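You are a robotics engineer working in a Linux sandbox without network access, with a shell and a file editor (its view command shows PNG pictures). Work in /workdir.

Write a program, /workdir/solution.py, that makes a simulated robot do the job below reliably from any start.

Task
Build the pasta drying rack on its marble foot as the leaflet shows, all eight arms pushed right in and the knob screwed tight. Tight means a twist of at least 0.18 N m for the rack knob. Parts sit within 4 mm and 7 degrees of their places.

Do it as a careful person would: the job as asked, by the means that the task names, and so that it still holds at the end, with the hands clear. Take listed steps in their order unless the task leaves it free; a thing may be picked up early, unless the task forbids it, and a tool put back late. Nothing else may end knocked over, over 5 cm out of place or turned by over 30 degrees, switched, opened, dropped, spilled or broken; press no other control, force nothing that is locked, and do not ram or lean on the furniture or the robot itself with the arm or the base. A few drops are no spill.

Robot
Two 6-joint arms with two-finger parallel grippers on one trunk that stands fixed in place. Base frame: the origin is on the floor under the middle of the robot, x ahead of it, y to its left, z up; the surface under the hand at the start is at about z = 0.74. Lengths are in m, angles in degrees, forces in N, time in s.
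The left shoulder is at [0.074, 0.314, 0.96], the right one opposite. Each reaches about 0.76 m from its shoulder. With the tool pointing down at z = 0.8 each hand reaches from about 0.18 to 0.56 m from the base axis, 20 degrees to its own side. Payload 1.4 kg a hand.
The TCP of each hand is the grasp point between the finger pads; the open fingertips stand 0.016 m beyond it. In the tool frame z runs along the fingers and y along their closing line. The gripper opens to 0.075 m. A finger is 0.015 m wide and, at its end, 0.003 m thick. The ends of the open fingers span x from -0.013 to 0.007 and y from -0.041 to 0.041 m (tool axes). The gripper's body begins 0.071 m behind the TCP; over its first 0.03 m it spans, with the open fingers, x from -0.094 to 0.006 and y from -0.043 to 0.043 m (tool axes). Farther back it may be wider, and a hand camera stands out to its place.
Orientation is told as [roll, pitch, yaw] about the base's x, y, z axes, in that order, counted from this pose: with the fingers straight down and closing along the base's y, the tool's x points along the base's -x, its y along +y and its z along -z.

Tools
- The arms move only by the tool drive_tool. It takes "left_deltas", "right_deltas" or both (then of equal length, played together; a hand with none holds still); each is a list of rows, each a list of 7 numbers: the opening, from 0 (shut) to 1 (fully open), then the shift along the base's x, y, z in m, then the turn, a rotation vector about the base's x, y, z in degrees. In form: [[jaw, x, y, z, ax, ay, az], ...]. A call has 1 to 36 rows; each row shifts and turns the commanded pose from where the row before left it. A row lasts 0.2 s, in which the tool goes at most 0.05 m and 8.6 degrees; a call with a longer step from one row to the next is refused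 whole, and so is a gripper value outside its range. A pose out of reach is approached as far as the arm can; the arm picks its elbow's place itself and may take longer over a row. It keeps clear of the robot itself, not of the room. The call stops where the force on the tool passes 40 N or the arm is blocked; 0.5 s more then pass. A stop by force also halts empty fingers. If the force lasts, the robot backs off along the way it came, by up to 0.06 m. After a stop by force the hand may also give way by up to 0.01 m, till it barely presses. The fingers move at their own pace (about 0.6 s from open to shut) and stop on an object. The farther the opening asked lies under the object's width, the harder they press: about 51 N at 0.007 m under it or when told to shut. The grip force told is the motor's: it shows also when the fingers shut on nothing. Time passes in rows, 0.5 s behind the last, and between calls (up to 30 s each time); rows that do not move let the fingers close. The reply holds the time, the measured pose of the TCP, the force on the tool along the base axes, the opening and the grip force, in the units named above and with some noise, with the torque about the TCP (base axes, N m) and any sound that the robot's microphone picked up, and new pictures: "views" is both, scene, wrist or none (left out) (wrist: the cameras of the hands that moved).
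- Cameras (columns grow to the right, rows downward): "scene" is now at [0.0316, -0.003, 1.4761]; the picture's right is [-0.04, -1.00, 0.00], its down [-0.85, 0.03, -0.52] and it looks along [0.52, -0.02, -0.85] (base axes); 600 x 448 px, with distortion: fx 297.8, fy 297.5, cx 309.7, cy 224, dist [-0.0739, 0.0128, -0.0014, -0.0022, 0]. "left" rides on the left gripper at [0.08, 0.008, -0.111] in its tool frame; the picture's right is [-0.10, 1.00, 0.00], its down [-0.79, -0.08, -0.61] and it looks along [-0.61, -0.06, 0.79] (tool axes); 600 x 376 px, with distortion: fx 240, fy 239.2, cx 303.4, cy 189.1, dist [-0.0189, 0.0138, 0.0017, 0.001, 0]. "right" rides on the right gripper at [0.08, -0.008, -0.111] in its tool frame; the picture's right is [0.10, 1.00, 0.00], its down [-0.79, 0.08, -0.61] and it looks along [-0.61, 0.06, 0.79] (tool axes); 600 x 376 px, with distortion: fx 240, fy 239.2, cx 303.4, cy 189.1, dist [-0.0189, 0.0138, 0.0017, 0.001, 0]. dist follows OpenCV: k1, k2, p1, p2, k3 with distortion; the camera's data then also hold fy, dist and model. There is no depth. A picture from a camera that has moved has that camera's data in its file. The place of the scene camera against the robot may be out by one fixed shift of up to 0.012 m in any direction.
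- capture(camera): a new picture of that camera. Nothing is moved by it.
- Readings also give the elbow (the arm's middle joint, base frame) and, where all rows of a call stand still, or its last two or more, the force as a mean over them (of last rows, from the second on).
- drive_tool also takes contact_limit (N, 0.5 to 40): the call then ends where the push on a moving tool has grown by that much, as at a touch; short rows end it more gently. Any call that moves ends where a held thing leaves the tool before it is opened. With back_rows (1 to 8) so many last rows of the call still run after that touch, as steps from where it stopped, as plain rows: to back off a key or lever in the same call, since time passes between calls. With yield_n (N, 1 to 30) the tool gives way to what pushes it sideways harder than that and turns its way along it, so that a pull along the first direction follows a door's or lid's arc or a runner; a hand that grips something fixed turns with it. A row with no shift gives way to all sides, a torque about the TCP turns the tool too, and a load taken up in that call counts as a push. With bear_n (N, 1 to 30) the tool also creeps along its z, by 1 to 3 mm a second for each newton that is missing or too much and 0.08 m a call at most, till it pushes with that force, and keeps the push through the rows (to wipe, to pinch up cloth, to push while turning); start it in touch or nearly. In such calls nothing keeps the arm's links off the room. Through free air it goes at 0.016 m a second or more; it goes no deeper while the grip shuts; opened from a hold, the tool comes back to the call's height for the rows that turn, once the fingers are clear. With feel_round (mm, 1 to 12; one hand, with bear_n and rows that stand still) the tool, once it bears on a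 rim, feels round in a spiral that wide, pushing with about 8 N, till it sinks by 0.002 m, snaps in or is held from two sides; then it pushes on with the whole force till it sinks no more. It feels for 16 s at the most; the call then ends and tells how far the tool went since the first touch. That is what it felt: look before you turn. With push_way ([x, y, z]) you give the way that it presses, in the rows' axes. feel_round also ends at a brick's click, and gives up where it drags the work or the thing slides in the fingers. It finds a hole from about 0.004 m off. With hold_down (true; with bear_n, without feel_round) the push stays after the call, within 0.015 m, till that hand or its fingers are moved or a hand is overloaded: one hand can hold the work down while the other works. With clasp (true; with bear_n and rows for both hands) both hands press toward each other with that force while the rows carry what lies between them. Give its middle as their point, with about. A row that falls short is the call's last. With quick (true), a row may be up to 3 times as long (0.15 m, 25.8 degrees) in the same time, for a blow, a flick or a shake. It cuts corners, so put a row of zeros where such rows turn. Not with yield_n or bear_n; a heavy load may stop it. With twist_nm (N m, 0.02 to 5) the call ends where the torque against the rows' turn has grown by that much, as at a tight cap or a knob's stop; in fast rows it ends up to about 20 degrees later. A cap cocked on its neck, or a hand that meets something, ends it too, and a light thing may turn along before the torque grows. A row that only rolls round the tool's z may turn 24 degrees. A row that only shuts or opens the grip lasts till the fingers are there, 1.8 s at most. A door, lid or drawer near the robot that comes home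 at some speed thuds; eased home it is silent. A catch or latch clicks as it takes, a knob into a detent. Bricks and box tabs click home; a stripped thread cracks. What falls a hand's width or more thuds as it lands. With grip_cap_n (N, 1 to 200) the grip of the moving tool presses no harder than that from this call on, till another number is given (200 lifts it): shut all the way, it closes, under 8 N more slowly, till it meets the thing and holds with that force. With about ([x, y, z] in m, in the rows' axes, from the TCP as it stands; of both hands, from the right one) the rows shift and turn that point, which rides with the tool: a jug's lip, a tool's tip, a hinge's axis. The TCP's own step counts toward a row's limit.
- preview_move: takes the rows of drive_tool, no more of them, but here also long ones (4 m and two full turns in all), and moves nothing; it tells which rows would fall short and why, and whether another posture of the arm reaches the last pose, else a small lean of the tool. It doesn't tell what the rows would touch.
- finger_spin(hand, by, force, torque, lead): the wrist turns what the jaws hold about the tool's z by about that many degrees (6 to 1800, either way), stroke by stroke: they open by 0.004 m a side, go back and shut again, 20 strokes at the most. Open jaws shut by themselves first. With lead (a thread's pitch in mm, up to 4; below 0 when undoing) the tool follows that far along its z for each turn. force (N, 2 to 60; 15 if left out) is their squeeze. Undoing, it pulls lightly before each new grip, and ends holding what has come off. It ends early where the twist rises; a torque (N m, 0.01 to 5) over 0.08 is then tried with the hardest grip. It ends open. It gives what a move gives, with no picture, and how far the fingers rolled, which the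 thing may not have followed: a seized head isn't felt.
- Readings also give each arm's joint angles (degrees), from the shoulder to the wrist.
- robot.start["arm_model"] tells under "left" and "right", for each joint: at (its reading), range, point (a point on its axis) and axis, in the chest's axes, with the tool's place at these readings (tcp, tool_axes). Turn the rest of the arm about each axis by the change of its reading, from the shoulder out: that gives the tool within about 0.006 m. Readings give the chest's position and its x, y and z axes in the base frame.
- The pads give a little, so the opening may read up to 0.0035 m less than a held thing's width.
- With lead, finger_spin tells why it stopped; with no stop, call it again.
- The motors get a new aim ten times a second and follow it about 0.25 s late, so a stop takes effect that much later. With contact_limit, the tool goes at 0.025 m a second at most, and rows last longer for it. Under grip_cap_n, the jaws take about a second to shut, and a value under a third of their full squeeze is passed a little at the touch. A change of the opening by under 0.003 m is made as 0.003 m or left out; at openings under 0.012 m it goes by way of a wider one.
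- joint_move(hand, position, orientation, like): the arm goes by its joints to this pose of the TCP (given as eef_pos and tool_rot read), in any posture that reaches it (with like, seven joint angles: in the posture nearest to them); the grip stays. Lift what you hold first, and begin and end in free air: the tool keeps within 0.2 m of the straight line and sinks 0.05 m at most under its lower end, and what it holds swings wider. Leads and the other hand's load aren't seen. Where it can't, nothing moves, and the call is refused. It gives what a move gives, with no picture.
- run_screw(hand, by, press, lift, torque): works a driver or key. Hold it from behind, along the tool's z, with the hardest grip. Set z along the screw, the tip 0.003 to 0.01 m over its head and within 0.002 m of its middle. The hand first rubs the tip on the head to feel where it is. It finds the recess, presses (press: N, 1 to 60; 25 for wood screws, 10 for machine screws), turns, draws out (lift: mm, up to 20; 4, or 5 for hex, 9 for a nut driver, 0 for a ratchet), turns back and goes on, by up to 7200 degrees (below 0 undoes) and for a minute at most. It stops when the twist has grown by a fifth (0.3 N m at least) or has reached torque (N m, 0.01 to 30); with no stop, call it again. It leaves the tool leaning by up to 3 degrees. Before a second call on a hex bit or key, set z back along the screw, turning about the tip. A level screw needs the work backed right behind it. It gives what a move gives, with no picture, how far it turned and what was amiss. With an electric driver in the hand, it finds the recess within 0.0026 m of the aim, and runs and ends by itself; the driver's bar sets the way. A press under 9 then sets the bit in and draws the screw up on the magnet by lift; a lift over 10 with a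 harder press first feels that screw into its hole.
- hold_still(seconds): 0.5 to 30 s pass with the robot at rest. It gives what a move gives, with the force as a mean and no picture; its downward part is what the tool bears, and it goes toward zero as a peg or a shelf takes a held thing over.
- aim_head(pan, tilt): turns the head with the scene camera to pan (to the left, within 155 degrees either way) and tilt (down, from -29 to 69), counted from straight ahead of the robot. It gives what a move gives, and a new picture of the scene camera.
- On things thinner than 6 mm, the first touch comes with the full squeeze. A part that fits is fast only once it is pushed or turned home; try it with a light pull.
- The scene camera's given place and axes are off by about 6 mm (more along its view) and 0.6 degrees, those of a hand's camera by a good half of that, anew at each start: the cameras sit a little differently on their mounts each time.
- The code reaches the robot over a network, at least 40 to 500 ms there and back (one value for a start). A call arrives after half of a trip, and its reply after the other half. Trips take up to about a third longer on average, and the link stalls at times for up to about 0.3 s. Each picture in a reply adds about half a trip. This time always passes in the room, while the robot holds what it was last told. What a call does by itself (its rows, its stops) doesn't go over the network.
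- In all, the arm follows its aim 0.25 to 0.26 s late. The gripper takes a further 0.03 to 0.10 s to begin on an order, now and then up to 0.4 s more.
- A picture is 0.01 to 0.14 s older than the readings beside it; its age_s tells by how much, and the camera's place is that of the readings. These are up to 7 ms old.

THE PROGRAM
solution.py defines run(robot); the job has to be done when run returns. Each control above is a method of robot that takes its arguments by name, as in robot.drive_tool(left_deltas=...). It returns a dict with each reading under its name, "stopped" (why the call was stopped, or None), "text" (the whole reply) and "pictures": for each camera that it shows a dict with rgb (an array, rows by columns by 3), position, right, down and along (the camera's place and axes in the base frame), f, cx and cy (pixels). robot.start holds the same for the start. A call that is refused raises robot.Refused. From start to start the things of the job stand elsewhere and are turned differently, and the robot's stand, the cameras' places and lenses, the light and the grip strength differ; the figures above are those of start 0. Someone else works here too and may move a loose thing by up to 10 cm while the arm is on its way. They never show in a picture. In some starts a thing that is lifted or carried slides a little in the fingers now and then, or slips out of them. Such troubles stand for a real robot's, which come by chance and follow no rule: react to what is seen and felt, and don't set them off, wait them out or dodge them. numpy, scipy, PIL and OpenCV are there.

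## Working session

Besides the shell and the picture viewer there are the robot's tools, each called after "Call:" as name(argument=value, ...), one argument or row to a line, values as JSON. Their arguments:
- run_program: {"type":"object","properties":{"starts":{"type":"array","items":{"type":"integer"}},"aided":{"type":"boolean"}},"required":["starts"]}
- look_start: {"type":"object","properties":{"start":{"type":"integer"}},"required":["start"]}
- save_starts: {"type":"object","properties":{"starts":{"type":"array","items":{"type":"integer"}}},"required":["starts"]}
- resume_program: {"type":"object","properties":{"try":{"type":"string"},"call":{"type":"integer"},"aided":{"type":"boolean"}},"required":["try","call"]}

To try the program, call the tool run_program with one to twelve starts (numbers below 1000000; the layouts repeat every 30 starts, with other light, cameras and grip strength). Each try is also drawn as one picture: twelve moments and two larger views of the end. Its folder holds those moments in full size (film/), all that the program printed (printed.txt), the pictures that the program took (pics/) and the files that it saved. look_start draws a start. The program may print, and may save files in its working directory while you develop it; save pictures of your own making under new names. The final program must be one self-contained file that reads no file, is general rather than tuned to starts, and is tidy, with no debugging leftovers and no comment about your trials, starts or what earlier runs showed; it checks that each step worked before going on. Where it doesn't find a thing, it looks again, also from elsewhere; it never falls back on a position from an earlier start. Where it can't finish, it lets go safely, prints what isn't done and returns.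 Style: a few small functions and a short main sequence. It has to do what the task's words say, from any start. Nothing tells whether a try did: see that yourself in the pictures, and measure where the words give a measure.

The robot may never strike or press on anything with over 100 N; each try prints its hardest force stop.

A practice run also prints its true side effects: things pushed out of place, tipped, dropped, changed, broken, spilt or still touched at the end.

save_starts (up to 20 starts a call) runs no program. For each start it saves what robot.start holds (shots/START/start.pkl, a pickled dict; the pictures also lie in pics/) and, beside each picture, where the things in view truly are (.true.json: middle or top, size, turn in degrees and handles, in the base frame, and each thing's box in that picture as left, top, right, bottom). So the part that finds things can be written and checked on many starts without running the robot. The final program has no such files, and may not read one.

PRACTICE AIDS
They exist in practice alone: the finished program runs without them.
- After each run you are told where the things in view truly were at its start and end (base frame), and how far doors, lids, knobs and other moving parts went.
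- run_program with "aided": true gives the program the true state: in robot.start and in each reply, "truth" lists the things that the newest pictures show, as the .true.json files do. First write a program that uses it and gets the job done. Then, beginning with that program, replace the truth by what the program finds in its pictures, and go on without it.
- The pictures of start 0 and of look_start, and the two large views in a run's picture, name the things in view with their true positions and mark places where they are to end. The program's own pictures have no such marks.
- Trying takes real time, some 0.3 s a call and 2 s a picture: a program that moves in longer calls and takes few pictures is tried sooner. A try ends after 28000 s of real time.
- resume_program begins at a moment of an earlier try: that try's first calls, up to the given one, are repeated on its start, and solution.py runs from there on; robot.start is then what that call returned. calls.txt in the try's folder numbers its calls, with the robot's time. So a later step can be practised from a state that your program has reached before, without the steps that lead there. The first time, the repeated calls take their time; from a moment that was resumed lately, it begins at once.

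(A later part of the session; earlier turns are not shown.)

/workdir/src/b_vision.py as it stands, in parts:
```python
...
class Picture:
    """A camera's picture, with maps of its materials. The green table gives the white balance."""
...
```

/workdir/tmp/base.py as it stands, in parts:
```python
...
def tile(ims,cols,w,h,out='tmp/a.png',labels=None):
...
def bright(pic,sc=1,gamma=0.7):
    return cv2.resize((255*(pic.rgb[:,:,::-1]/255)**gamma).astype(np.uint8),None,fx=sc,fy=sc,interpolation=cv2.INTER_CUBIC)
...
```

Call:
run_program(
  starts=[120,121,122,123,124,125,126,127,128,129,130,131],
  aided=true,
)

```text
start 120: the program ran to its end; ended at 12 s after 3 calls; force stops 0; side effects: none; picture: runs/009_start120/film.png
truly, at the start (base frame, m): marble foot middle [0.539, 0.004, 0.766], turned -108.0 degrees; rack post middle [0.45, -0.305, 0.772], turned -90.0 degrees; light hub middle [0.587, -0.231, 0.755], turned 34.0 degrees; rack arm middle [0.317, 0.315, 0.764], turned -95.0 degrees; rack arm middle [0.353, 0.312, 0.764], turned -95.0 degrees; rack arm middle [0.393, 0.308, 0.764], turned -95.0 degrees; rack arm middle [0.431, 0.304, 0.764], turned -95.0 degrees; dark hub middle [0.485, -0.45, 0.763], turned -90.0 degrees; rack arm middle [0.469, 0.301, 0.764], turned -95.0 degrees; rack arm middle [0.506, 0.298, 0.764], turned -95.0 degrees; rack arm middle [0.544, 0.294, 0.764], turned -95.0 degrees; rack arm middle [0.582, 0.291, 0.764], turned -95.0 degrees; wooden spacer middle [0.292, -0.376, 0.768], turned -49.0 degrees; wooden washer middle [0.41, -0.44, 0.76], turned 90.0 degrees; rack knob middle [0.313, -0.475, 0.763], turned -90.0 degrees; arm board middle [0.449, 0.303, 0.751], turned -95.0 degrees
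truly, at the end (base frame, m): marble foot middle [0.539, 0.004, 0.766], turned -108.0 degrees; rack post middle [0.45, -0.305, 0.772], turned -90.0 degrees; light hub middle [0.587, -0.231, 0.755], turned 34.0 degrees; rack arm middle [0.317, 0.315, 0.764], turned -95.0 degrees; rack arm middle [0.353, 0.312, 0.764], turned -95.0 degrees; rack arm middle [0.393, 0.308, 0.764], turned -95.0 degrees; rack arm middle [0.431, 0.304, 0.764], turned -95.0 degrees; dark hub middle [0.485, -0.45, 0.763], turned -90.0 degrees; rack arm middle [0.469, 0.301, 0.764], turned -95.0 degrees; rack arm middle [0.506, 0.298, 0.764], turned -95.0 degrees; rack arm middle [0.544, 0.294, 0.764], turned -95.0 degrees; rack arm middle [0.582, 0.291, 0.764], turned -95.0 degrees; wooden spacer middle [0.292, -0.376, 0.768], turned -49.0 degrees; wooden washer middle [0.41, -0.44, 0.76], turned 90.0 degrees; rack knob middle [0.313, -0.475, 0.763], turned -90.0 degrees; hub board middle [0.45, -0.38, 0.753], turned -90.0 degrees
1798130754.4544148 1798130761.5413935 12.4 268.3 [ 0.0348 -0.007   1.4796]

start 121: the program ran to its end; ended at 9 s after 3 calls; force stops 0; side effects: none; picture: runs/009_start121/film.png
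truly, at the start (base frame, m): marble foot middle [0.501, -0.14, 0.766], turned -106.0 degrees; rack post middle [0.443, -0.377, 0.772], turned -84.0 degrees; light hub middle [0.587, -0.288, 0.755], turned -95.0 degrees; rack arm middle [0.321, 0.218, 0.764], turned -100.0 degrees; rack arm middle [0.356, 0.212, 0.764], turned -100.0 degrees; rack arm middle [0.396, 0.205, 0.764], turned -100.0 degrees; rack arm middle [0.433, 0.199, 0.764], turned -100.0 degrees; dark hub middle [0.493, -0.517, 0.763], turned -84.0 degrees; rack arm middle [0.471, 0.192, 0.764], turned -100.0 degrees; rack arm middle [0.508, 0.186, 0.764], turned -100.0 degrees; rack arm middle [0.546, 0.18, 0.764], turned -100.0 degrees; rack arm middle [0.583, 0.173, 0.764], turned -100.0 degrees; wooden spacer middle [0.305, -0.52, 0.768], turned 119.0 degrees; wooden washer middle [0.417, -0.515, 0.76], turned 96.0 degrees; rack knob middle [0.292, -0.447, 0.763], turned -113.0 degrees; hub board middle [0.451, -0.451, 0.753], turned -84.0 degrees
truly, at the end (base frame, m): marble foot middle [0.501, -0.14, 0.766], turned -106.0 degrees; rack post middle [0.443, -0.377, 0.772], turned -84.0 degrees; light hub middle [0.587, -0.288, 0.755], turned -95.0 degrees; rack arm middle [0.321, 0.218, 0.764], turned -100.0 degrees; rack arm middle [0.356, 0.212, 0.764], turned -100.0 degrees; rack arm middle [0.396, 0.205, 0.764], turned -100.0 degrees; rack arm middle [0.433, 0.199, 0.764], turned -100.0 degrees; dark hub middle [0.493, -0.517, 0.763], turned -84.0 degrees; rack arm middle [0.471, 0.192, 0.764], turned -100.0 degrees; rack arm middle [0.508, 0.186, 0.764], turned -100.0 degrees; rack arm middle [0.546, 0.18, 0.764], turned -100.0 degrees; rack arm middle [0.583, 0.173, 0.764],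 turned -100.0 degrees; wooden spacer middle [0.305, -0.52, 0.768], turned 119.0 degrees; wooden washer middle [0.417, -0.515, 0.76], turned 96.0 degrees; rack knob middle [0.292, -0.447, 0.763], turned -113.0 degrees; hub board middle [0.451, -0.451, 0.753], turned -84.0 degrees
1798130776.15565 1798130781.9263015 8.4 259.9 [ 0.0347 -0.0071  1.4795]

start 122: the program ran to its end; ended at 8 s after 3 calls; force stops 0; side effects: none; picture: runs/009_start122/film.png
truly, at the start (base frame, m): marble foot middle [0.502, 0.001, 0.766], turned 131.0 degrees; rack post middle [0.522, -0.326, 0.772], turned -89.0 degrees; light hub middle [0.693, -0.223, 0.755], turned -3.0 degrees; rack arm middle [0.387, 0.264, 0.764], turned -99.0 degrees; rack arm middle [0.422, 0.259, 0.764], turned -99.0 degrees; rack arm middle [0.462, 0.253, 0.764], turned -99.0 degrees; rack arm middle [0.499, 0.247, 0.764], turned -99.0 degrees; dark hub middle [0.561, -0.47, 0.763], turned -89.0 degrees; rack arm middle [0.537, 0.241, 0.764], turned -99.0 degrees; rack arm middle [0.575, 0.235, 0.764], turned -99.0 degrees; rack arm middle [0.612, 0.229, 0.764], turned -99.0 degrees; rack arm middle [0.65, 0.224, 0.764], turned -99.0 degrees; wooden spacer middle [0.407, -0.239, 0.76], turned -13.0 degrees; wooden washer middle [0.486, -0.461, 0.76], turned 91.0 degrees; rack knob middle [0.386, -0.382, 0.763], turned -14.0 degrees; hub board middle [0.525, -0.4, 0.753], turned -89.0 degrees
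truly, at the end (base frame, m): marble foot middle [0.502, 0.001, 0.766], turned 131.0 degrees; rack post middle [0.522, -0.326, 0.772], turned -89.0 degrees; light hub middle [0.693, -0.223, 0.755], turned -3.0 degrees; rack arm middle [0.387, 0.264, 0.764], turned -99.0 degrees; rack arm middle [0.422, 0.259, 0.764], turned -99.0 degrees; rack arm middle [0.462, 0.253, 0.764], turned -99.0 degrees; rack arm middle [0.499, 0.247, 0.764], turned -99.0 degrees; dark hub middle [0.561, -0.47, 0.763], turned -89.0 degrees; rack arm middle [0.537, 0.241, 0.764], turned -99.0 degrees; rack arm middle [0.575, 0.235, 0.764], turned -99.0 degrees; rack arm middle [0.612, 0.229, 0.764], turned -99.0 degrees; rack arm middle [0.65, 0.224, 0.764], turned -99.0 degrees; wooden spacer middle [0.407, -0.239, 0.76], turned -13.0 degrees; wooden washer middle [0.486, -0.461, 0.76], turned 91.0 degrees; rack knob middle [0.386, -0.382, 0.763], turned -14.0 degrees; hub board middle [0.525, -0.4, 0.753], turned -89.0 degrees
1798130753.9625397 1798130759.2381206 8.2 293.8 [ 0.0346 -0.0072  1.4795]

start 123: the program ran to its end; ended at 14 s after 4 calls; force stops 0; side effects: none; picture: runs/009_start123/film.png
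truly, at the start (base frame, m): marble foot middle [0.55, -0.052, 0.766], turned -100.0 degrees; rack post middle [0.444, -0.3, 0.772], turned -91.0 degrees; light hub middle [0.749, -0.363, 0.755], turned 39.0 degrees; rack arm middle [0.327, 0.287, 0.764], turned -109.0 degrees; rack arm middle [0.361, 0.276, 0.764], turned -109.0 degrees; rack arm middle [0.399, 0.263, 0.764], turned -109.0 degrees; rack arm middle [0.435, 0.251, 0.764], turned -109.0 degrees; dark hub middle [0.477, -0.446, 0.763], turned -91.0 degrees; rack arm middle [0.471, 0.239, 0.764], turned -109.0 degrees; rack arm middle [0.507, 0.227, 0.764], turned -109.0 degrees; rack arm middle [0.543, 0.214, 0.764], turned -109.0 degrees; rack arm middle [0.579, 0.202, 0.764], turned -109.0 degrees; wooden spacer middle [0.451, -0.367, 0.768], turned -177.0 degrees; wooden washer middle [0.403, -0.434, 0.76], turned 89.0 degrees; rack knob middle [0.334, -0.432, 0.763], turned -16.0 degrees; hub board middle [0.444, -0.375, 0.753], turned -91.0 degrees
truly, at the end (base frame, m): marble foot middle [0.55, -0.052, 0.766], turned -100.0 degrees; rack post middle [0.444, -0.3, 0.772], turned -91.0 degrees; light hub middle [0.749, -0.363, 0.755], turned 39.0 degrees; rack arm middle [0.327, 0.287, 0.764], turned -109.0 degrees; rack arm middle [0.361, 0.276, 0.764], turned -109.0 degrees; rack arm middle [0.399, 0.263, 0.764], turned -109.0 degrees; rack arm middle [0.435, 0.251, 0.764], turned -109.0 degrees; dark hub middle [0.477, -0.446, 0.763], turned -91.0 degrees; rack arm middle [0.471, 0.239, 0.764], turned -109.0 degrees; rack arm middle [0.507, 0.227, 0.764], turned -109.0 degrees; rack arm middle [0.543, 0.214, 0.764], turned -109.0 degrees; rack arm middle [0.579, 0.202, 0.764], turned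 -109.0 degrees; wooden spacer middle [0.451, -0.367, 0.768], turned -177.0 degrees; wooden washer middle [0.403, -0.434, 0.76], turned 89.0 degrees; rack knob middle [0.334, -0.432, 0.763], turned -16.0 degrees; hub board middle [0.444, -0.375, 0.753], turned -91.0 degrees
1798130754.351801 1798130761.879438 14.0 283.3 [ 0.0347 -0.0072  1.4795]

start 124: the program ran to its end; ended at 12 s after 3 calls; force stops 0; side effects: none; picture: runs/009_start124/film.png
truly, at the start (base frame, m): marble foot middle [0.509, -0.047, 0.766], turned -61.0 degrees; rack post middle [0.45, -0.255, 0.772], turned -90.0 degrees; light hub middle [0.754, -0.275, 0.755], turned 146.0 degrees; rack arm middle [0.341, 0.325, 0.764], turned -100.0 degrees; rack arm middle [0.377, 0.319, 0.764], turned -100.0 degrees; rack arm middle [0.416, 0.312, 0.764], turned -100.0 degrees; rack arm middle [0.454, 0.305, 0.764], turned -100.0 degrees; dark hub middle [0.485, -0.4, 0.763], turned -90.0 degrees; rack arm middle [0.491, 0.299, 0.764], turned -100.0 degrees; rack arm middle [0.529, 0.293, 0.764], turned -100.0 degrees; rack arm middle [0.566, 0.286, 0.764], turned -100.0 degrees; rack arm middle [0.604, 0.28, 0.764], turned -100.0 degrees; wooden spacer middle [0.473, -0.307, 0.768], turned 179.0 degrees; wooden washer middle [0.41, -0.39, 0.76], turned 90.0 degrees; rack knob middle [0.279, -0.344, 0.76], turned -83.0 degrees; arm board middle [0.471, 0.302, 0.751], turned -100.0 degrees
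truly, at the end (base frame, m): marble foot middle [0.509, -0.047, 0.766], turned -61.0 degrees; rack post middle [0.45, -0.255, 0.772], turned -90.0 degrees; light hub middle [0.754, -0.275, 0.755], turned 146.0 degrees; rack arm middle [0.341, 0.325, 0.764], turned -100.0 degrees; rack arm middle [0.377, 0.319, 0.764], turned -100.0 degrees; rack arm middle [0.416, 0.312, 0.764], turned -100.0 degrees; rack arm middle [0.454, 0.305, 0.764], turned -100.0 degrees; dark hub middle [0.485, -0.4, 0.763], turned -90.0 degrees; rack arm middle [0.491, 0.299, 0.764], turned -100.0 degrees; rack arm middle [0.529, 0.293, 0.764], turned -100.0 degrees; rack arm middle [0.566, 0.286, 0.764], turned -100.0 degrees; rack arm middle [0.604, 0.28, 0.764], turned -100.0 degrees; wooden spacer middle [0.473, -0.307, 0.768], turned 179.0 degrees; wooden washer middle [0.41, -0.39, 0.76], turned 90.0 degrees; rack knob middle [0.279, -0.344, 0.76], turned -83.0 degrees; hub board middle [0.45, -0.33, 0.753], turned -90.0 degrees
1798130798.5069184 1798130806.118368 11.7 281.1 [ 0.0347 -0.0071  1.4795]

start 125: the program ran to its end; ended at 14 s after 4 calls; force stops 0; side effects: none; picture: runs/009_start125/film.png
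truly, at the start (base frame, m): marble foot middle [0.49, -0.111, 0.766], turned -88.0 degrees; rack post middle [0.423, -0.319, 0.772], turned -91.0 degrees; light hub middle [0.602, -0.453, 0.76], turned 100.0 degrees; rack arm middle [0.273, 0.167, 0.764], turned -79.0 degrees; rack arm middle [0.308, 0.174, 0.764], turned -79.0 degrees; rack arm middle [0.347, 0.182, 0.764], turned -79.0 degrees; rack arm middle [0.385, 0.189, 0.764], turned -79.0 degrees; dark hub middle [0.457, -0.464, 0.763], turned -91.0 degrees; rack arm middle [0.422, 0.197, 0.764], turned -79.0 degrees; rack arm middle [0.459, 0.204, 0.764], turned -79.0 degrees; rack arm middle [0.496, 0.212, 0.764], turned -79.0 degrees; rack arm middle [0.534, 0.219, 0.764], turned -79.0 degrees; wooden spacer middle [0.248, -0.441, 0.764], turned 39.0 degrees; wooden washer middle [0.382, -0.453, 0.76], turned 89.0 degrees; rack knob middle [0.308, -0.378, 0.763], turned 15.0 degrees; arm board middle [0.402, 0.193, 0.751], turned -79.0 degrees
truly, at the end (base frame, m): marble foot middle [0.49, -0.111, 0.766], turned -88.0 degrees; rack post middle [0.423, -0.319, 0.772], turned -91.0 degrees; light hub middle [0.602, -0.453, 0.76], turned 100.0 degrees; rack arm middle [0.273, 0.167, 0.764], turned -79.0 degrees; rack arm middle [0.308, 0.174, 0.764], turned -79.0 degrees; rack arm middle [0.347, 0.182, 0.764], turned -79.0 degrees; rack arm middle [0.385, 0.189, 0.764], turned -79.0 degrees; dark hub middle [0.457, -0.464, 0.763], turned -91.0 degrees; rack arm middle [0.422, 0.197, 0.764], turned -79.0 degrees; rack arm middle [0.459, 0.204, 0.764], turned -79.0 degrees; rack arm middle [0.496, 0.212, 0.764], turned -79.0 degrees; rack arm middle [0.534, 0.219, 0.764], turned -79.0 degrees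; wooden spacer middle [0.248, -0.441, 0.764], turned 39.0 degrees; wooden washer middle [0.382, -0.453, 0.76], turned 89.0 degrees; rack knob middle [0.308, -0.378, 0.763], turned 15.0 degrees; hub board middle [0.423, -0.394, 0.753], turned -91.0 degrees
1798130775.4451284 1798130783.2538564 13.4 326.6 [ 0.0346 -0.0073  1.4794]

start 126: the program ran to its end; ended at 10 s after 3 calls; force stops 0; side effects: none; picture: runs/009_start126/film.png
truly, at the start (base frame, m): marble foot middle [0.49, 0.037, 0.766], turned -69.0 degrees; rack post middle [0.45, -0.205, 0.772], turned -90.0 degrees; light hub middle [0.684, -0.313, 0.755], turned -155.0 degrees; rack arm middle [0.325, 0.355, 0.764], turned -103.0 degrees; rack arm middle [0.36, 0.347, 0.764], turned -103.0 degrees; rack arm middle [0.399, 0.338, 0.764], turned -103.0 degrees; rack arm middle [0.436, 0.33, 0.764], turned -103.0 degrees; dark hub middle [0.508, -0.265, 0.763], turned -5.0 degrees; rack arm middle [0.473, 0.321, 0.764], turned -103.0 degrees; rack arm middle [0.51, 0.313, 0.764], turned -103.0 degrees; rack arm middle [0.547, 0.304, 0.764], turned -103.0 degrees; rack arm middle [0.584, 0.296, 0.764], turned -103.0 degrees; wooden spacer middle [0.276, -0.334, 0.764], turned -135.0 degrees; wooden washer middle [0.41, -0.34, 0.76], turned 90.0 degrees; rack knob middle [0.347, -0.259, 0.763], turned -54.0 degrees; hub board middle [0.45, -0.28, 0.753], turned -90.0 degrees
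truly, at the end (base frame, m): marble foot middle [0.49, 0.037, 0.766], turned -69.0 degrees; rack post middle [0.45, -0.205, 0.772], turned -90.0 degrees; light hub middle [0.684, -0.313, 0.755], turned -155.0 degrees; rack arm middle [0.325, 0.355, 0.764], turned -103.0 degrees; rack arm middle [0.36, 0.347, 0.764], turned -103.0 degrees; rack arm middle [0.399, 0.338, 0.764], turned -103.0 degrees; rack arm middle [0.436, 0.33, 0.764], turned -103.0 degrees; dark hub middle [0.508, -0.265, 0.763], turned -5.0 degrees; rack arm middle [0.473, 0.321, 0.764], turned -103.0 degrees; rack arm middle [0.51, 0.313, 0.764], turned -103.0 degrees; rack arm middle [0.547, 0.304, 0.764], turned -103.0 degrees; rack arm middle [0.584, 0.296, 0.764], turned -103.0 degrees; wooden spacer middle [0.276, -0.334, 0.764], turned -135.0 degrees; wooden washer middle [0.41, -0.34, 0.76], turned 90.0 degrees; rack knob middle [0.347, -0.259, 0.763], turned -54.0 degrees; arm board middle [0.453, 0.326, 0.751], turned -103.0 degrees
1798130776.9015734 1798130783.266916 9.9 293.5 [ 0.0346 -0.0069  1.4794]

start 127: the program ran to its end; ended at 8 s after 3 calls; force stops 0; side effects: none; picture: runs/009_start127/film.png
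truly, at the start (base frame, m): marble foot middle [0.55, -0.111, 0.766], turned -83.0 degrees; rack post middle [0.45, -0.405, 0.772], turned -90.0 degrees; light hub middle [0.674, -0.331, 0.755], turned -120.0 degrees; rack arm middle [0.322, 0.201, 0.764], turned -100.0 degrees; rack arm middle [0.358, 0.195, 0.764], turned -100.0 degrees; rack arm middle [0.397, 0.188, 0.764], turned -100.0 degrees; rack arm middle [0.435, 0.182, 0.764], turned -100.0 degrees; dark hub middle [0.499, -0.501, 0.763], turned -22.0 degrees; rack arm middle [0.472, 0.175, 0.764], turned -100.0 degrees; rack arm middle [0.51, 0.169, 0.764], turned -100.0 degrees; rack arm middle [0.547, 0.162, 0.764], turned -100.0 degrees; rack arm middle [0.585, 0.156, 0.764], turned -100.0 degrees; wooden spacer middle [0.342, -0.337, 0.76], turned -148.0 degrees; wooden washer middle [0.41, -0.54, 0.76], turned 90.0 degrees; rack knob middle [0.343, -0.568, 0.763], turned 138.0 degrees; hub board middle [0.45, -0.48, 0.753], turned -90.0 degrees
truly, at the end (base frame, m): marble foot middle [0.55, -0.111, 0.766], turned -83.0 degrees; rack post middle [0.45, -0.405, 0.772], turned -90.0 degrees; light hub middle [0.674, -0.331, 0.755], turned -120.0 degrees; rack arm middle [0.322, 0.201, 0.764], turned -100.0 degrees; rack arm middle [0.358, 0.195, 0.764], turned -100.0 degrees; rack arm middle [0.397, 0.188, 0.764], turned -100.0 degrees; rack arm middle [0.435, 0.182, 0.764], turned -100.0 degrees; dark hub middle [0.499, -0.501, 0.763], turned -22.0 degrees; rack arm middle [0.472, 0.175, 0.764], turned -100.0 degrees; rack arm middle [0.51, 0.169, 0.764], turned -100.0 degrees; rack arm middle [0.547, 0.162, 0.764], turned -100.0 degrees; rack arm middle [0.585, 0.156, 0.764], turned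 -100.0 degrees; wooden spacer middle [0.342, -0.337, 0.76], turned -148.0 degrees; wooden washer middle [0.41, -0.54, 0.76], turned 90.0 degrees; rack knob middle [0.343, -0.568, 0.763], turned 138.0 degrees; hub board middle [0.45, -0.48, 0.753], turned -90.0 degrees
1798130800.2481146 1798130805.3078187 8.2 348.1 [ 0.0347 -0.0072  1.4795]

start 128: the program ran to its end; ended at 19 s after 4 calls; force stops 0; side effects: none; picture: runs/009_start128/film.png
truly, at the start (base frame, m): marble foot middle [0.552, -0.047, 0.766], turned -106.0 degrees; rack post middle [0.454, -0.28, 0.772], turned -93.0 degrees; light hub middle [0.579, -0.415, 0.763], turned -35.0 degrees; rack arm middle [0.319, 0.265, 0.764], turned -77.0 degrees; rack arm middle [0.354, 0.273, 0.764], turned -77.0 degrees; rack arm middle [0.393, 0.282, 0.764], turned -77.0 degrees; rack arm middle [0.43, 0.291, 0.764], turned -77.0 degrees; dark hub middle [0.325, -0.423, 0.763], turned -128.0 degrees; rack arm middle [0.467, 0.299, 0.764], turned -77.0 degrees; rack arm middle [0.504, 0.308, 0.764], turned -77.0 degrees; rack arm middle [0.541, 0.316, 0.764], turned -77.0 degrees; rack arm middle [0.578, 0.325, 0.764], turned -77.0 degrees; wooden spacer middle [0.458, -0.2, 0.76], turned -160.0 degrees; wooden washer middle [0.407, -0.413, 0.76], turned 87.0 degrees; rack knob middle [0.302, -0.326, 0.763], turned -21.0 degrees; arm board middle [0.448, 0.295, 0.751], turned -77.0 degrees
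truly, at the end (base frame, m): marble foot middle [0.552, -0.047, 0.766], turned -106.0 degrees; rack post middle [0.454, -0.28, 0.772], turned -93.0 degrees; light hub middle [0.579, -0.415, 0.763], turned -35.0 degrees; rack arm middle [0.319, 0.265, 0.764], turned -77.0 degrees; rack arm middle [0.354, 0.273, 0.764], turned -77.0 degrees; rack arm middle [0.393, 0.282, 0.764], turned -77.0 degrees; rack arm middle [0.43, 0.291, 0.764], turned -77.0 degrees; dark hub middle [0.325, -0.423, 0.763], turned -128.0 degrees; rack arm middle [0.467, 0.299, 0.764], turned -77.0 degrees; rack arm middle [0.504, 0.308, 0.764], turned -77.0 degrees; rack arm middle [0.541, 0.316, 0.764], turned -77.0 degrees; rack arm middle [0.578, 0.325, 0.764], turned -77.0 degrees; wooden spacer middle [0.458, -0.2, 0.76], turned -160.0 degrees; wooden washer middle [0.407, -0.413, 0.76], turned 87.0 degrees; rack knob middle [0.302, -0.326, 0.763], turned -21.0 degrees; hub board middle [0.451, -0.355, 0.753], turned -93.0 degrees
1798130799.3149812 1798130810.1114197 18.9 285.7 [ 0.0348 -0.0071  1.4797]

start 129: the program ran to its end; ended at 13 s after 4 calls; force stops 0; side effects: none; picture: runs/009_start129/film.png
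truly, at the start (base frame, m): marble foot middle [0.525, -0.034, 0.766], turned 117.0 degrees; rack post middle [0.477, -0.27, 0.772], turned -91.0 degrees; light hub middle [0.754, -0.356, 0.755], turned -80.0 degrees; rack arm middle [0.375, 0.183, 0.764], turned -77.0 degrees; rack arm middle [0.409, 0.191, 0.764], turned -77.0 degrees; rack arm middle [0.449, 0.2, 0.764], turned -77.0 degrees; rack arm middle [0.486, 0.209, 0.764], turned -77.0 degrees; dark hub middle [0.511, -0.415, 0.763], turned -91.0 degrees; rack arm middle [0.522, 0.218, 0.764], turned -77.0 degrees; rack arm middle [0.559, 0.227, 0.764], turned -77.0 degrees; rack arm middle [0.596, 0.235, 0.764], turned -77.0 degrees; rack arm middle [0.633, 0.244, 0.764], turned -77.0 degrees; wooden spacer middle [0.422, -0.328, 0.768], turned 129.0 degrees; wooden washer middle [0.436, -0.404, 0.76], turned 89.0 degrees; rack knob middle [0.333, -0.408, 0.763], turned 144.0 degrees; hub board middle [0.477, -0.345, 0.753], turned -91.0 degrees
truly, at the end (base frame, m): marble foot middle [0.525, -0.034, 0.766], turned 117.0 degrees; rack post middle [0.477, -0.27, 0.772], turned -91.0 degrees; light hub middle [0.754, -0.356, 0.755], turned -80.0 degrees; rack arm middle [0.375, 0.183, 0.764], turned -77.0 degrees; rack arm middle [0.409, 0.191, 0.764], turned -77.0 degrees; rack arm middle [0.449, 0.2, 0.764], turned -77.0 degrees; rack arm middle [0.486, 0.209, 0.764], turned -77.0 degrees; dark hub middle [0.511, -0.415, 0.763], turned -91.0 degrees; rack arm middle [0.522, 0.218, 0.764], turned -77.0 degrees; rack arm middle [0.559, 0.227, 0.764], turned -77.0 degrees; rack arm middle [0.596, 0.235, 0.764], turned -77.0 degrees; rack arm middle [0.633, 0.244, 0.764], turned -77.0 degrees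; wooden spacer middle [0.422, -0.328, 0.768], turned 129.0 degrees; wooden washer middle [0.436, -0.404, 0.76], turned 89.0 degrees; rack knob middle [0.333, -0.408, 0.763], turned 144.0 degrees; hub board middle [0.477, -0.345, 0.753], turned -91.0 degrees
1798130773.2498093 1798130781.233301 13.3 318.0 [ 0.0347 -0.007   1.4795]

start 130: the program ran to its end; ended at 9 s after 3 calls; force stops 0; side effects: none; picture: runs/009_start130/film.png
truly, at the start (base frame, m): marble foot middle [0.515, -0.223, 0.766], turned -83.0 degrees; rack post middle [0.472, -0.396, 0.772], turned -94.0 degrees; light hub middle [0.641, -0.556, 0.76], turned 87.0 degrees; rack arm middle [0.313, 0.137, 0.764], turned -81.0 degrees; rack arm middle [0.348, 0.143, 0.764], turned -81.0 degrees; rack arm middle [0.388, 0.149, 0.764], turned -81.0 degrees; rack arm middle [0.426, 0.154, 0.764], turned -81.0 degrees; dark hub middle [0.496, -0.543, 0.763], turned -94.0 degrees; rack arm middle [0.463, 0.16, 0.764], turned -81.0 degrees; rack arm middle [0.501, 0.166, 0.764], turned -81.0 degrees; rack arm middle [0.538, 0.172, 0.764], turned -81.0 degrees; rack arm middle [0.576, 0.177, 0.764], turned -81.0 degrees; wooden spacer middle [0.313, -0.544, 0.768], turned -31.0 degrees; wooden washer middle [0.422, -0.528, 0.76], turned 86.0 degrees; rack knob middle [0.355, -0.492, 0.763], turned 86.0 degrees; hub board middle [0.467, -0.471, 0.753], turned -94.0 degrees
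truly, at the end (base frame, m): marble foot middle [0.515, -0.223, 0.766], turned -83.0 degrees; rack post middle [0.472, -0.396, 0.772], turned -94.0 degrees; light hub middle [0.641, -0.556, 0.76], turned 87.0 degrees; rack arm middle [0.313, 0.137, 0.764], turned -81.0 degrees; rack arm middle [0.348, 0.143, 0.764], turned -81.0 degrees; rack arm middle [0.388, 0.149, 0.764], turned -81.0 degrees; rack arm middle [0.426, 0.154, 0.764], turned -81.0 degrees; dark hub middle [0.496, -0.543, 0.763], turned -94.0 degrees; rack arm middle [0.463, 0.16, 0.764], turned -81.0 degrees; rack arm middle [0.501, 0.166, 0.764], turned -81.0 degrees; rack arm middle [0.538, 0.172, 0.764], turned -81.0 degrees; rack arm middle [0.576, 0.177, 0.764], turned -81.0 degrees; wooden spacer middle [0.313, -0.544, 0.768], turned -31.0 degrees; wooden washer middle [0.422, -0.528, 0.76], turned 86.0 degrees; rack knob middle [0.355, -0.492, 0.763], turned 86.0 degrees; hub board middle [0.467, -0.471, 0.753], turned -94.0 degrees
1798130797.1254146 1798130803.5046875 8.4 298.2 [ 0.0348 -0.007   1.4796]

start 131: the program ran to its end; ended at 8 s after 3 calls; force stops 0; side effects: none; picture: runs/009_start131/film.png
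truly, at the start (base frame, m): marble foot middle [0.561, -0.04, 0.766], turned -52.0 degrees; rack post middle [0.5, -0.255, 0.772], turned -90.0 degrees; light hub middle [0.753, -0.361, 0.755], turned -36.0 degrees; rack arm middle [0.368, 0.26, 0.764], turned -81.0 degrees; rack arm middle [0.403, 0.265, 0.764], turned -81.0 degrees; rack arm middle [0.443, 0.271, 0.764], turned -81.0 degrees; rack arm middle [0.481, 0.277, 0.764], turned -81.0 degrees; dark hub middle [0.535, -0.4, 0.763], turned -90.0 degrees; rack arm middle [0.518, 0.283, 0.764], turned -81.0 degrees; rack arm middle [0.556, 0.288, 0.764], turned -81.0 degrees; rack arm middle [0.593, 0.294, 0.764], turned -81.0 degrees; rack arm middle [0.631, 0.3, 0.764], turned -81.0 degrees; wooden spacer middle [0.479, -0.202, 0.764], turned -69.0 degrees; wooden washer middle [0.46, -0.39, 0.76], turned 90.0 degrees; rack knob middle [0.326, -0.341, 0.759], turned 5.0 degrees; hub board middle [0.5, -0.33, 0.753], turned -90.0 degrees
truly, at the end (base frame, m): marble foot middle [0.561, -0.04, 0.766], turned -52.0 degrees; rack post middle [0.5, -0.255, 0.772], turned -90.0 degrees; light hub middle [0.753, -0.361, 0.755], turned -36.0 degrees; rack arm middle [0.368, 0.26, 0.764], turned -81.0 degrees; rack arm middle [0.403, 0.265, 0.764], turned -81.0 degrees; rack arm middle [0.443, 0.271, 0.764], turned -81.0 degrees; rack arm middle [0.481, 0.277, 0.764], turned -81.0 degrees; dark hub middle [0.535, -0.4, 0.763], turned -90.0 degrees; rack arm middle [0.518, 0.283, 0.764], turned -81.0 degrees; rack arm middle [0.556, 0.288, 0.764], turned -81.0 degrees; rack arm middle [0.593, 0.294, 0.764], turned -81.0 degrees; rack arm middle [0.631, 0.3, 0.764], turned -81.0 degrees; wooden spacer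 middle [0.479, -0.202, 0.764], turned -69.0 degrees; wooden washer middle [0.46, -0.39, 0.76], turned 90.0 degrees; rack knob middle [0.326, -0.341, 0.759], turned 5.0 degrees
1798130754.0316136 1798130759.190379 8.2 317.9 [ 0.0346 -0.0071  1.4795]
```

```bash
ls /workdir/runs; cat /workdir/runs/*start12*/printed.txt
```

```text
002_start1
004_start0
005_start0
006_start0
007_start0
008_start3
009_start120
009_start121
009_start122
009_start123
009_start124
009_start125
009_start126
009_start127
009_start128
009_start129
009_start130
009_start131
1798130754.4544148 1798130761.5413935 12.4 268.3 [ 0.0348 -0.007   1.4796]
1798130776.15565 1798130781.9263015 8.4 259.9 [ 0.0347 -0.0071  1.4795]
1798130753.9625397 1798130759.2381206 8.2 293.8 [ 0.0346 -0.0072  1.4795]
1798130754.351801 1798130761.879438 14.0 283.3 [ 0.0347 -0.0072  1.4795]
1798130798.5069184 1798130806.118368 11.7 281.1 [ 0.0347 -0.0071  1.4795]
1798130775.4451284 1798130783.2538564 13.4 326.6 [ 0.0346 -0.0073  1.4794]
1798130776.9015734 1798130783.266916 9.9 293.5 [ 0.0346 -0.0069  1.4794]
1798130800.2481146 1798130805.3078187 8.2 348.1 [ 0.0347 -0.0072  1.4795]
1798130799.3149812 1798130810.1114197 18.9 285.7 [ 0.0348 -0.0071  1.4797]
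1798130773.2498093 1798130781.233301 13.3 318.0 [ 0.0347 -0.007   1.4795]
```

```bash
cd /workdir; cat > tmp/sc.py <<'E'
exec(open('/workdir/tmp/base.py').read())
ims=[]
for d in sorted(glob.glob('runs/009*')):
    o=pickle.load(open(d+'/log.pkl','rb'))[-1][2]; pic=Picture(o['pictures']['scene']); ims.append(bright(pic,1,1.0)[60:380])
tile(ims,3,600,320)
print([(t['name'],t['size'],t['yaw'],t['centre']) for t in o['truth'] if 'board' in t['name']],len(o['truth']))
E
python3 tmp/sc.py
```

```text
[] 15
```

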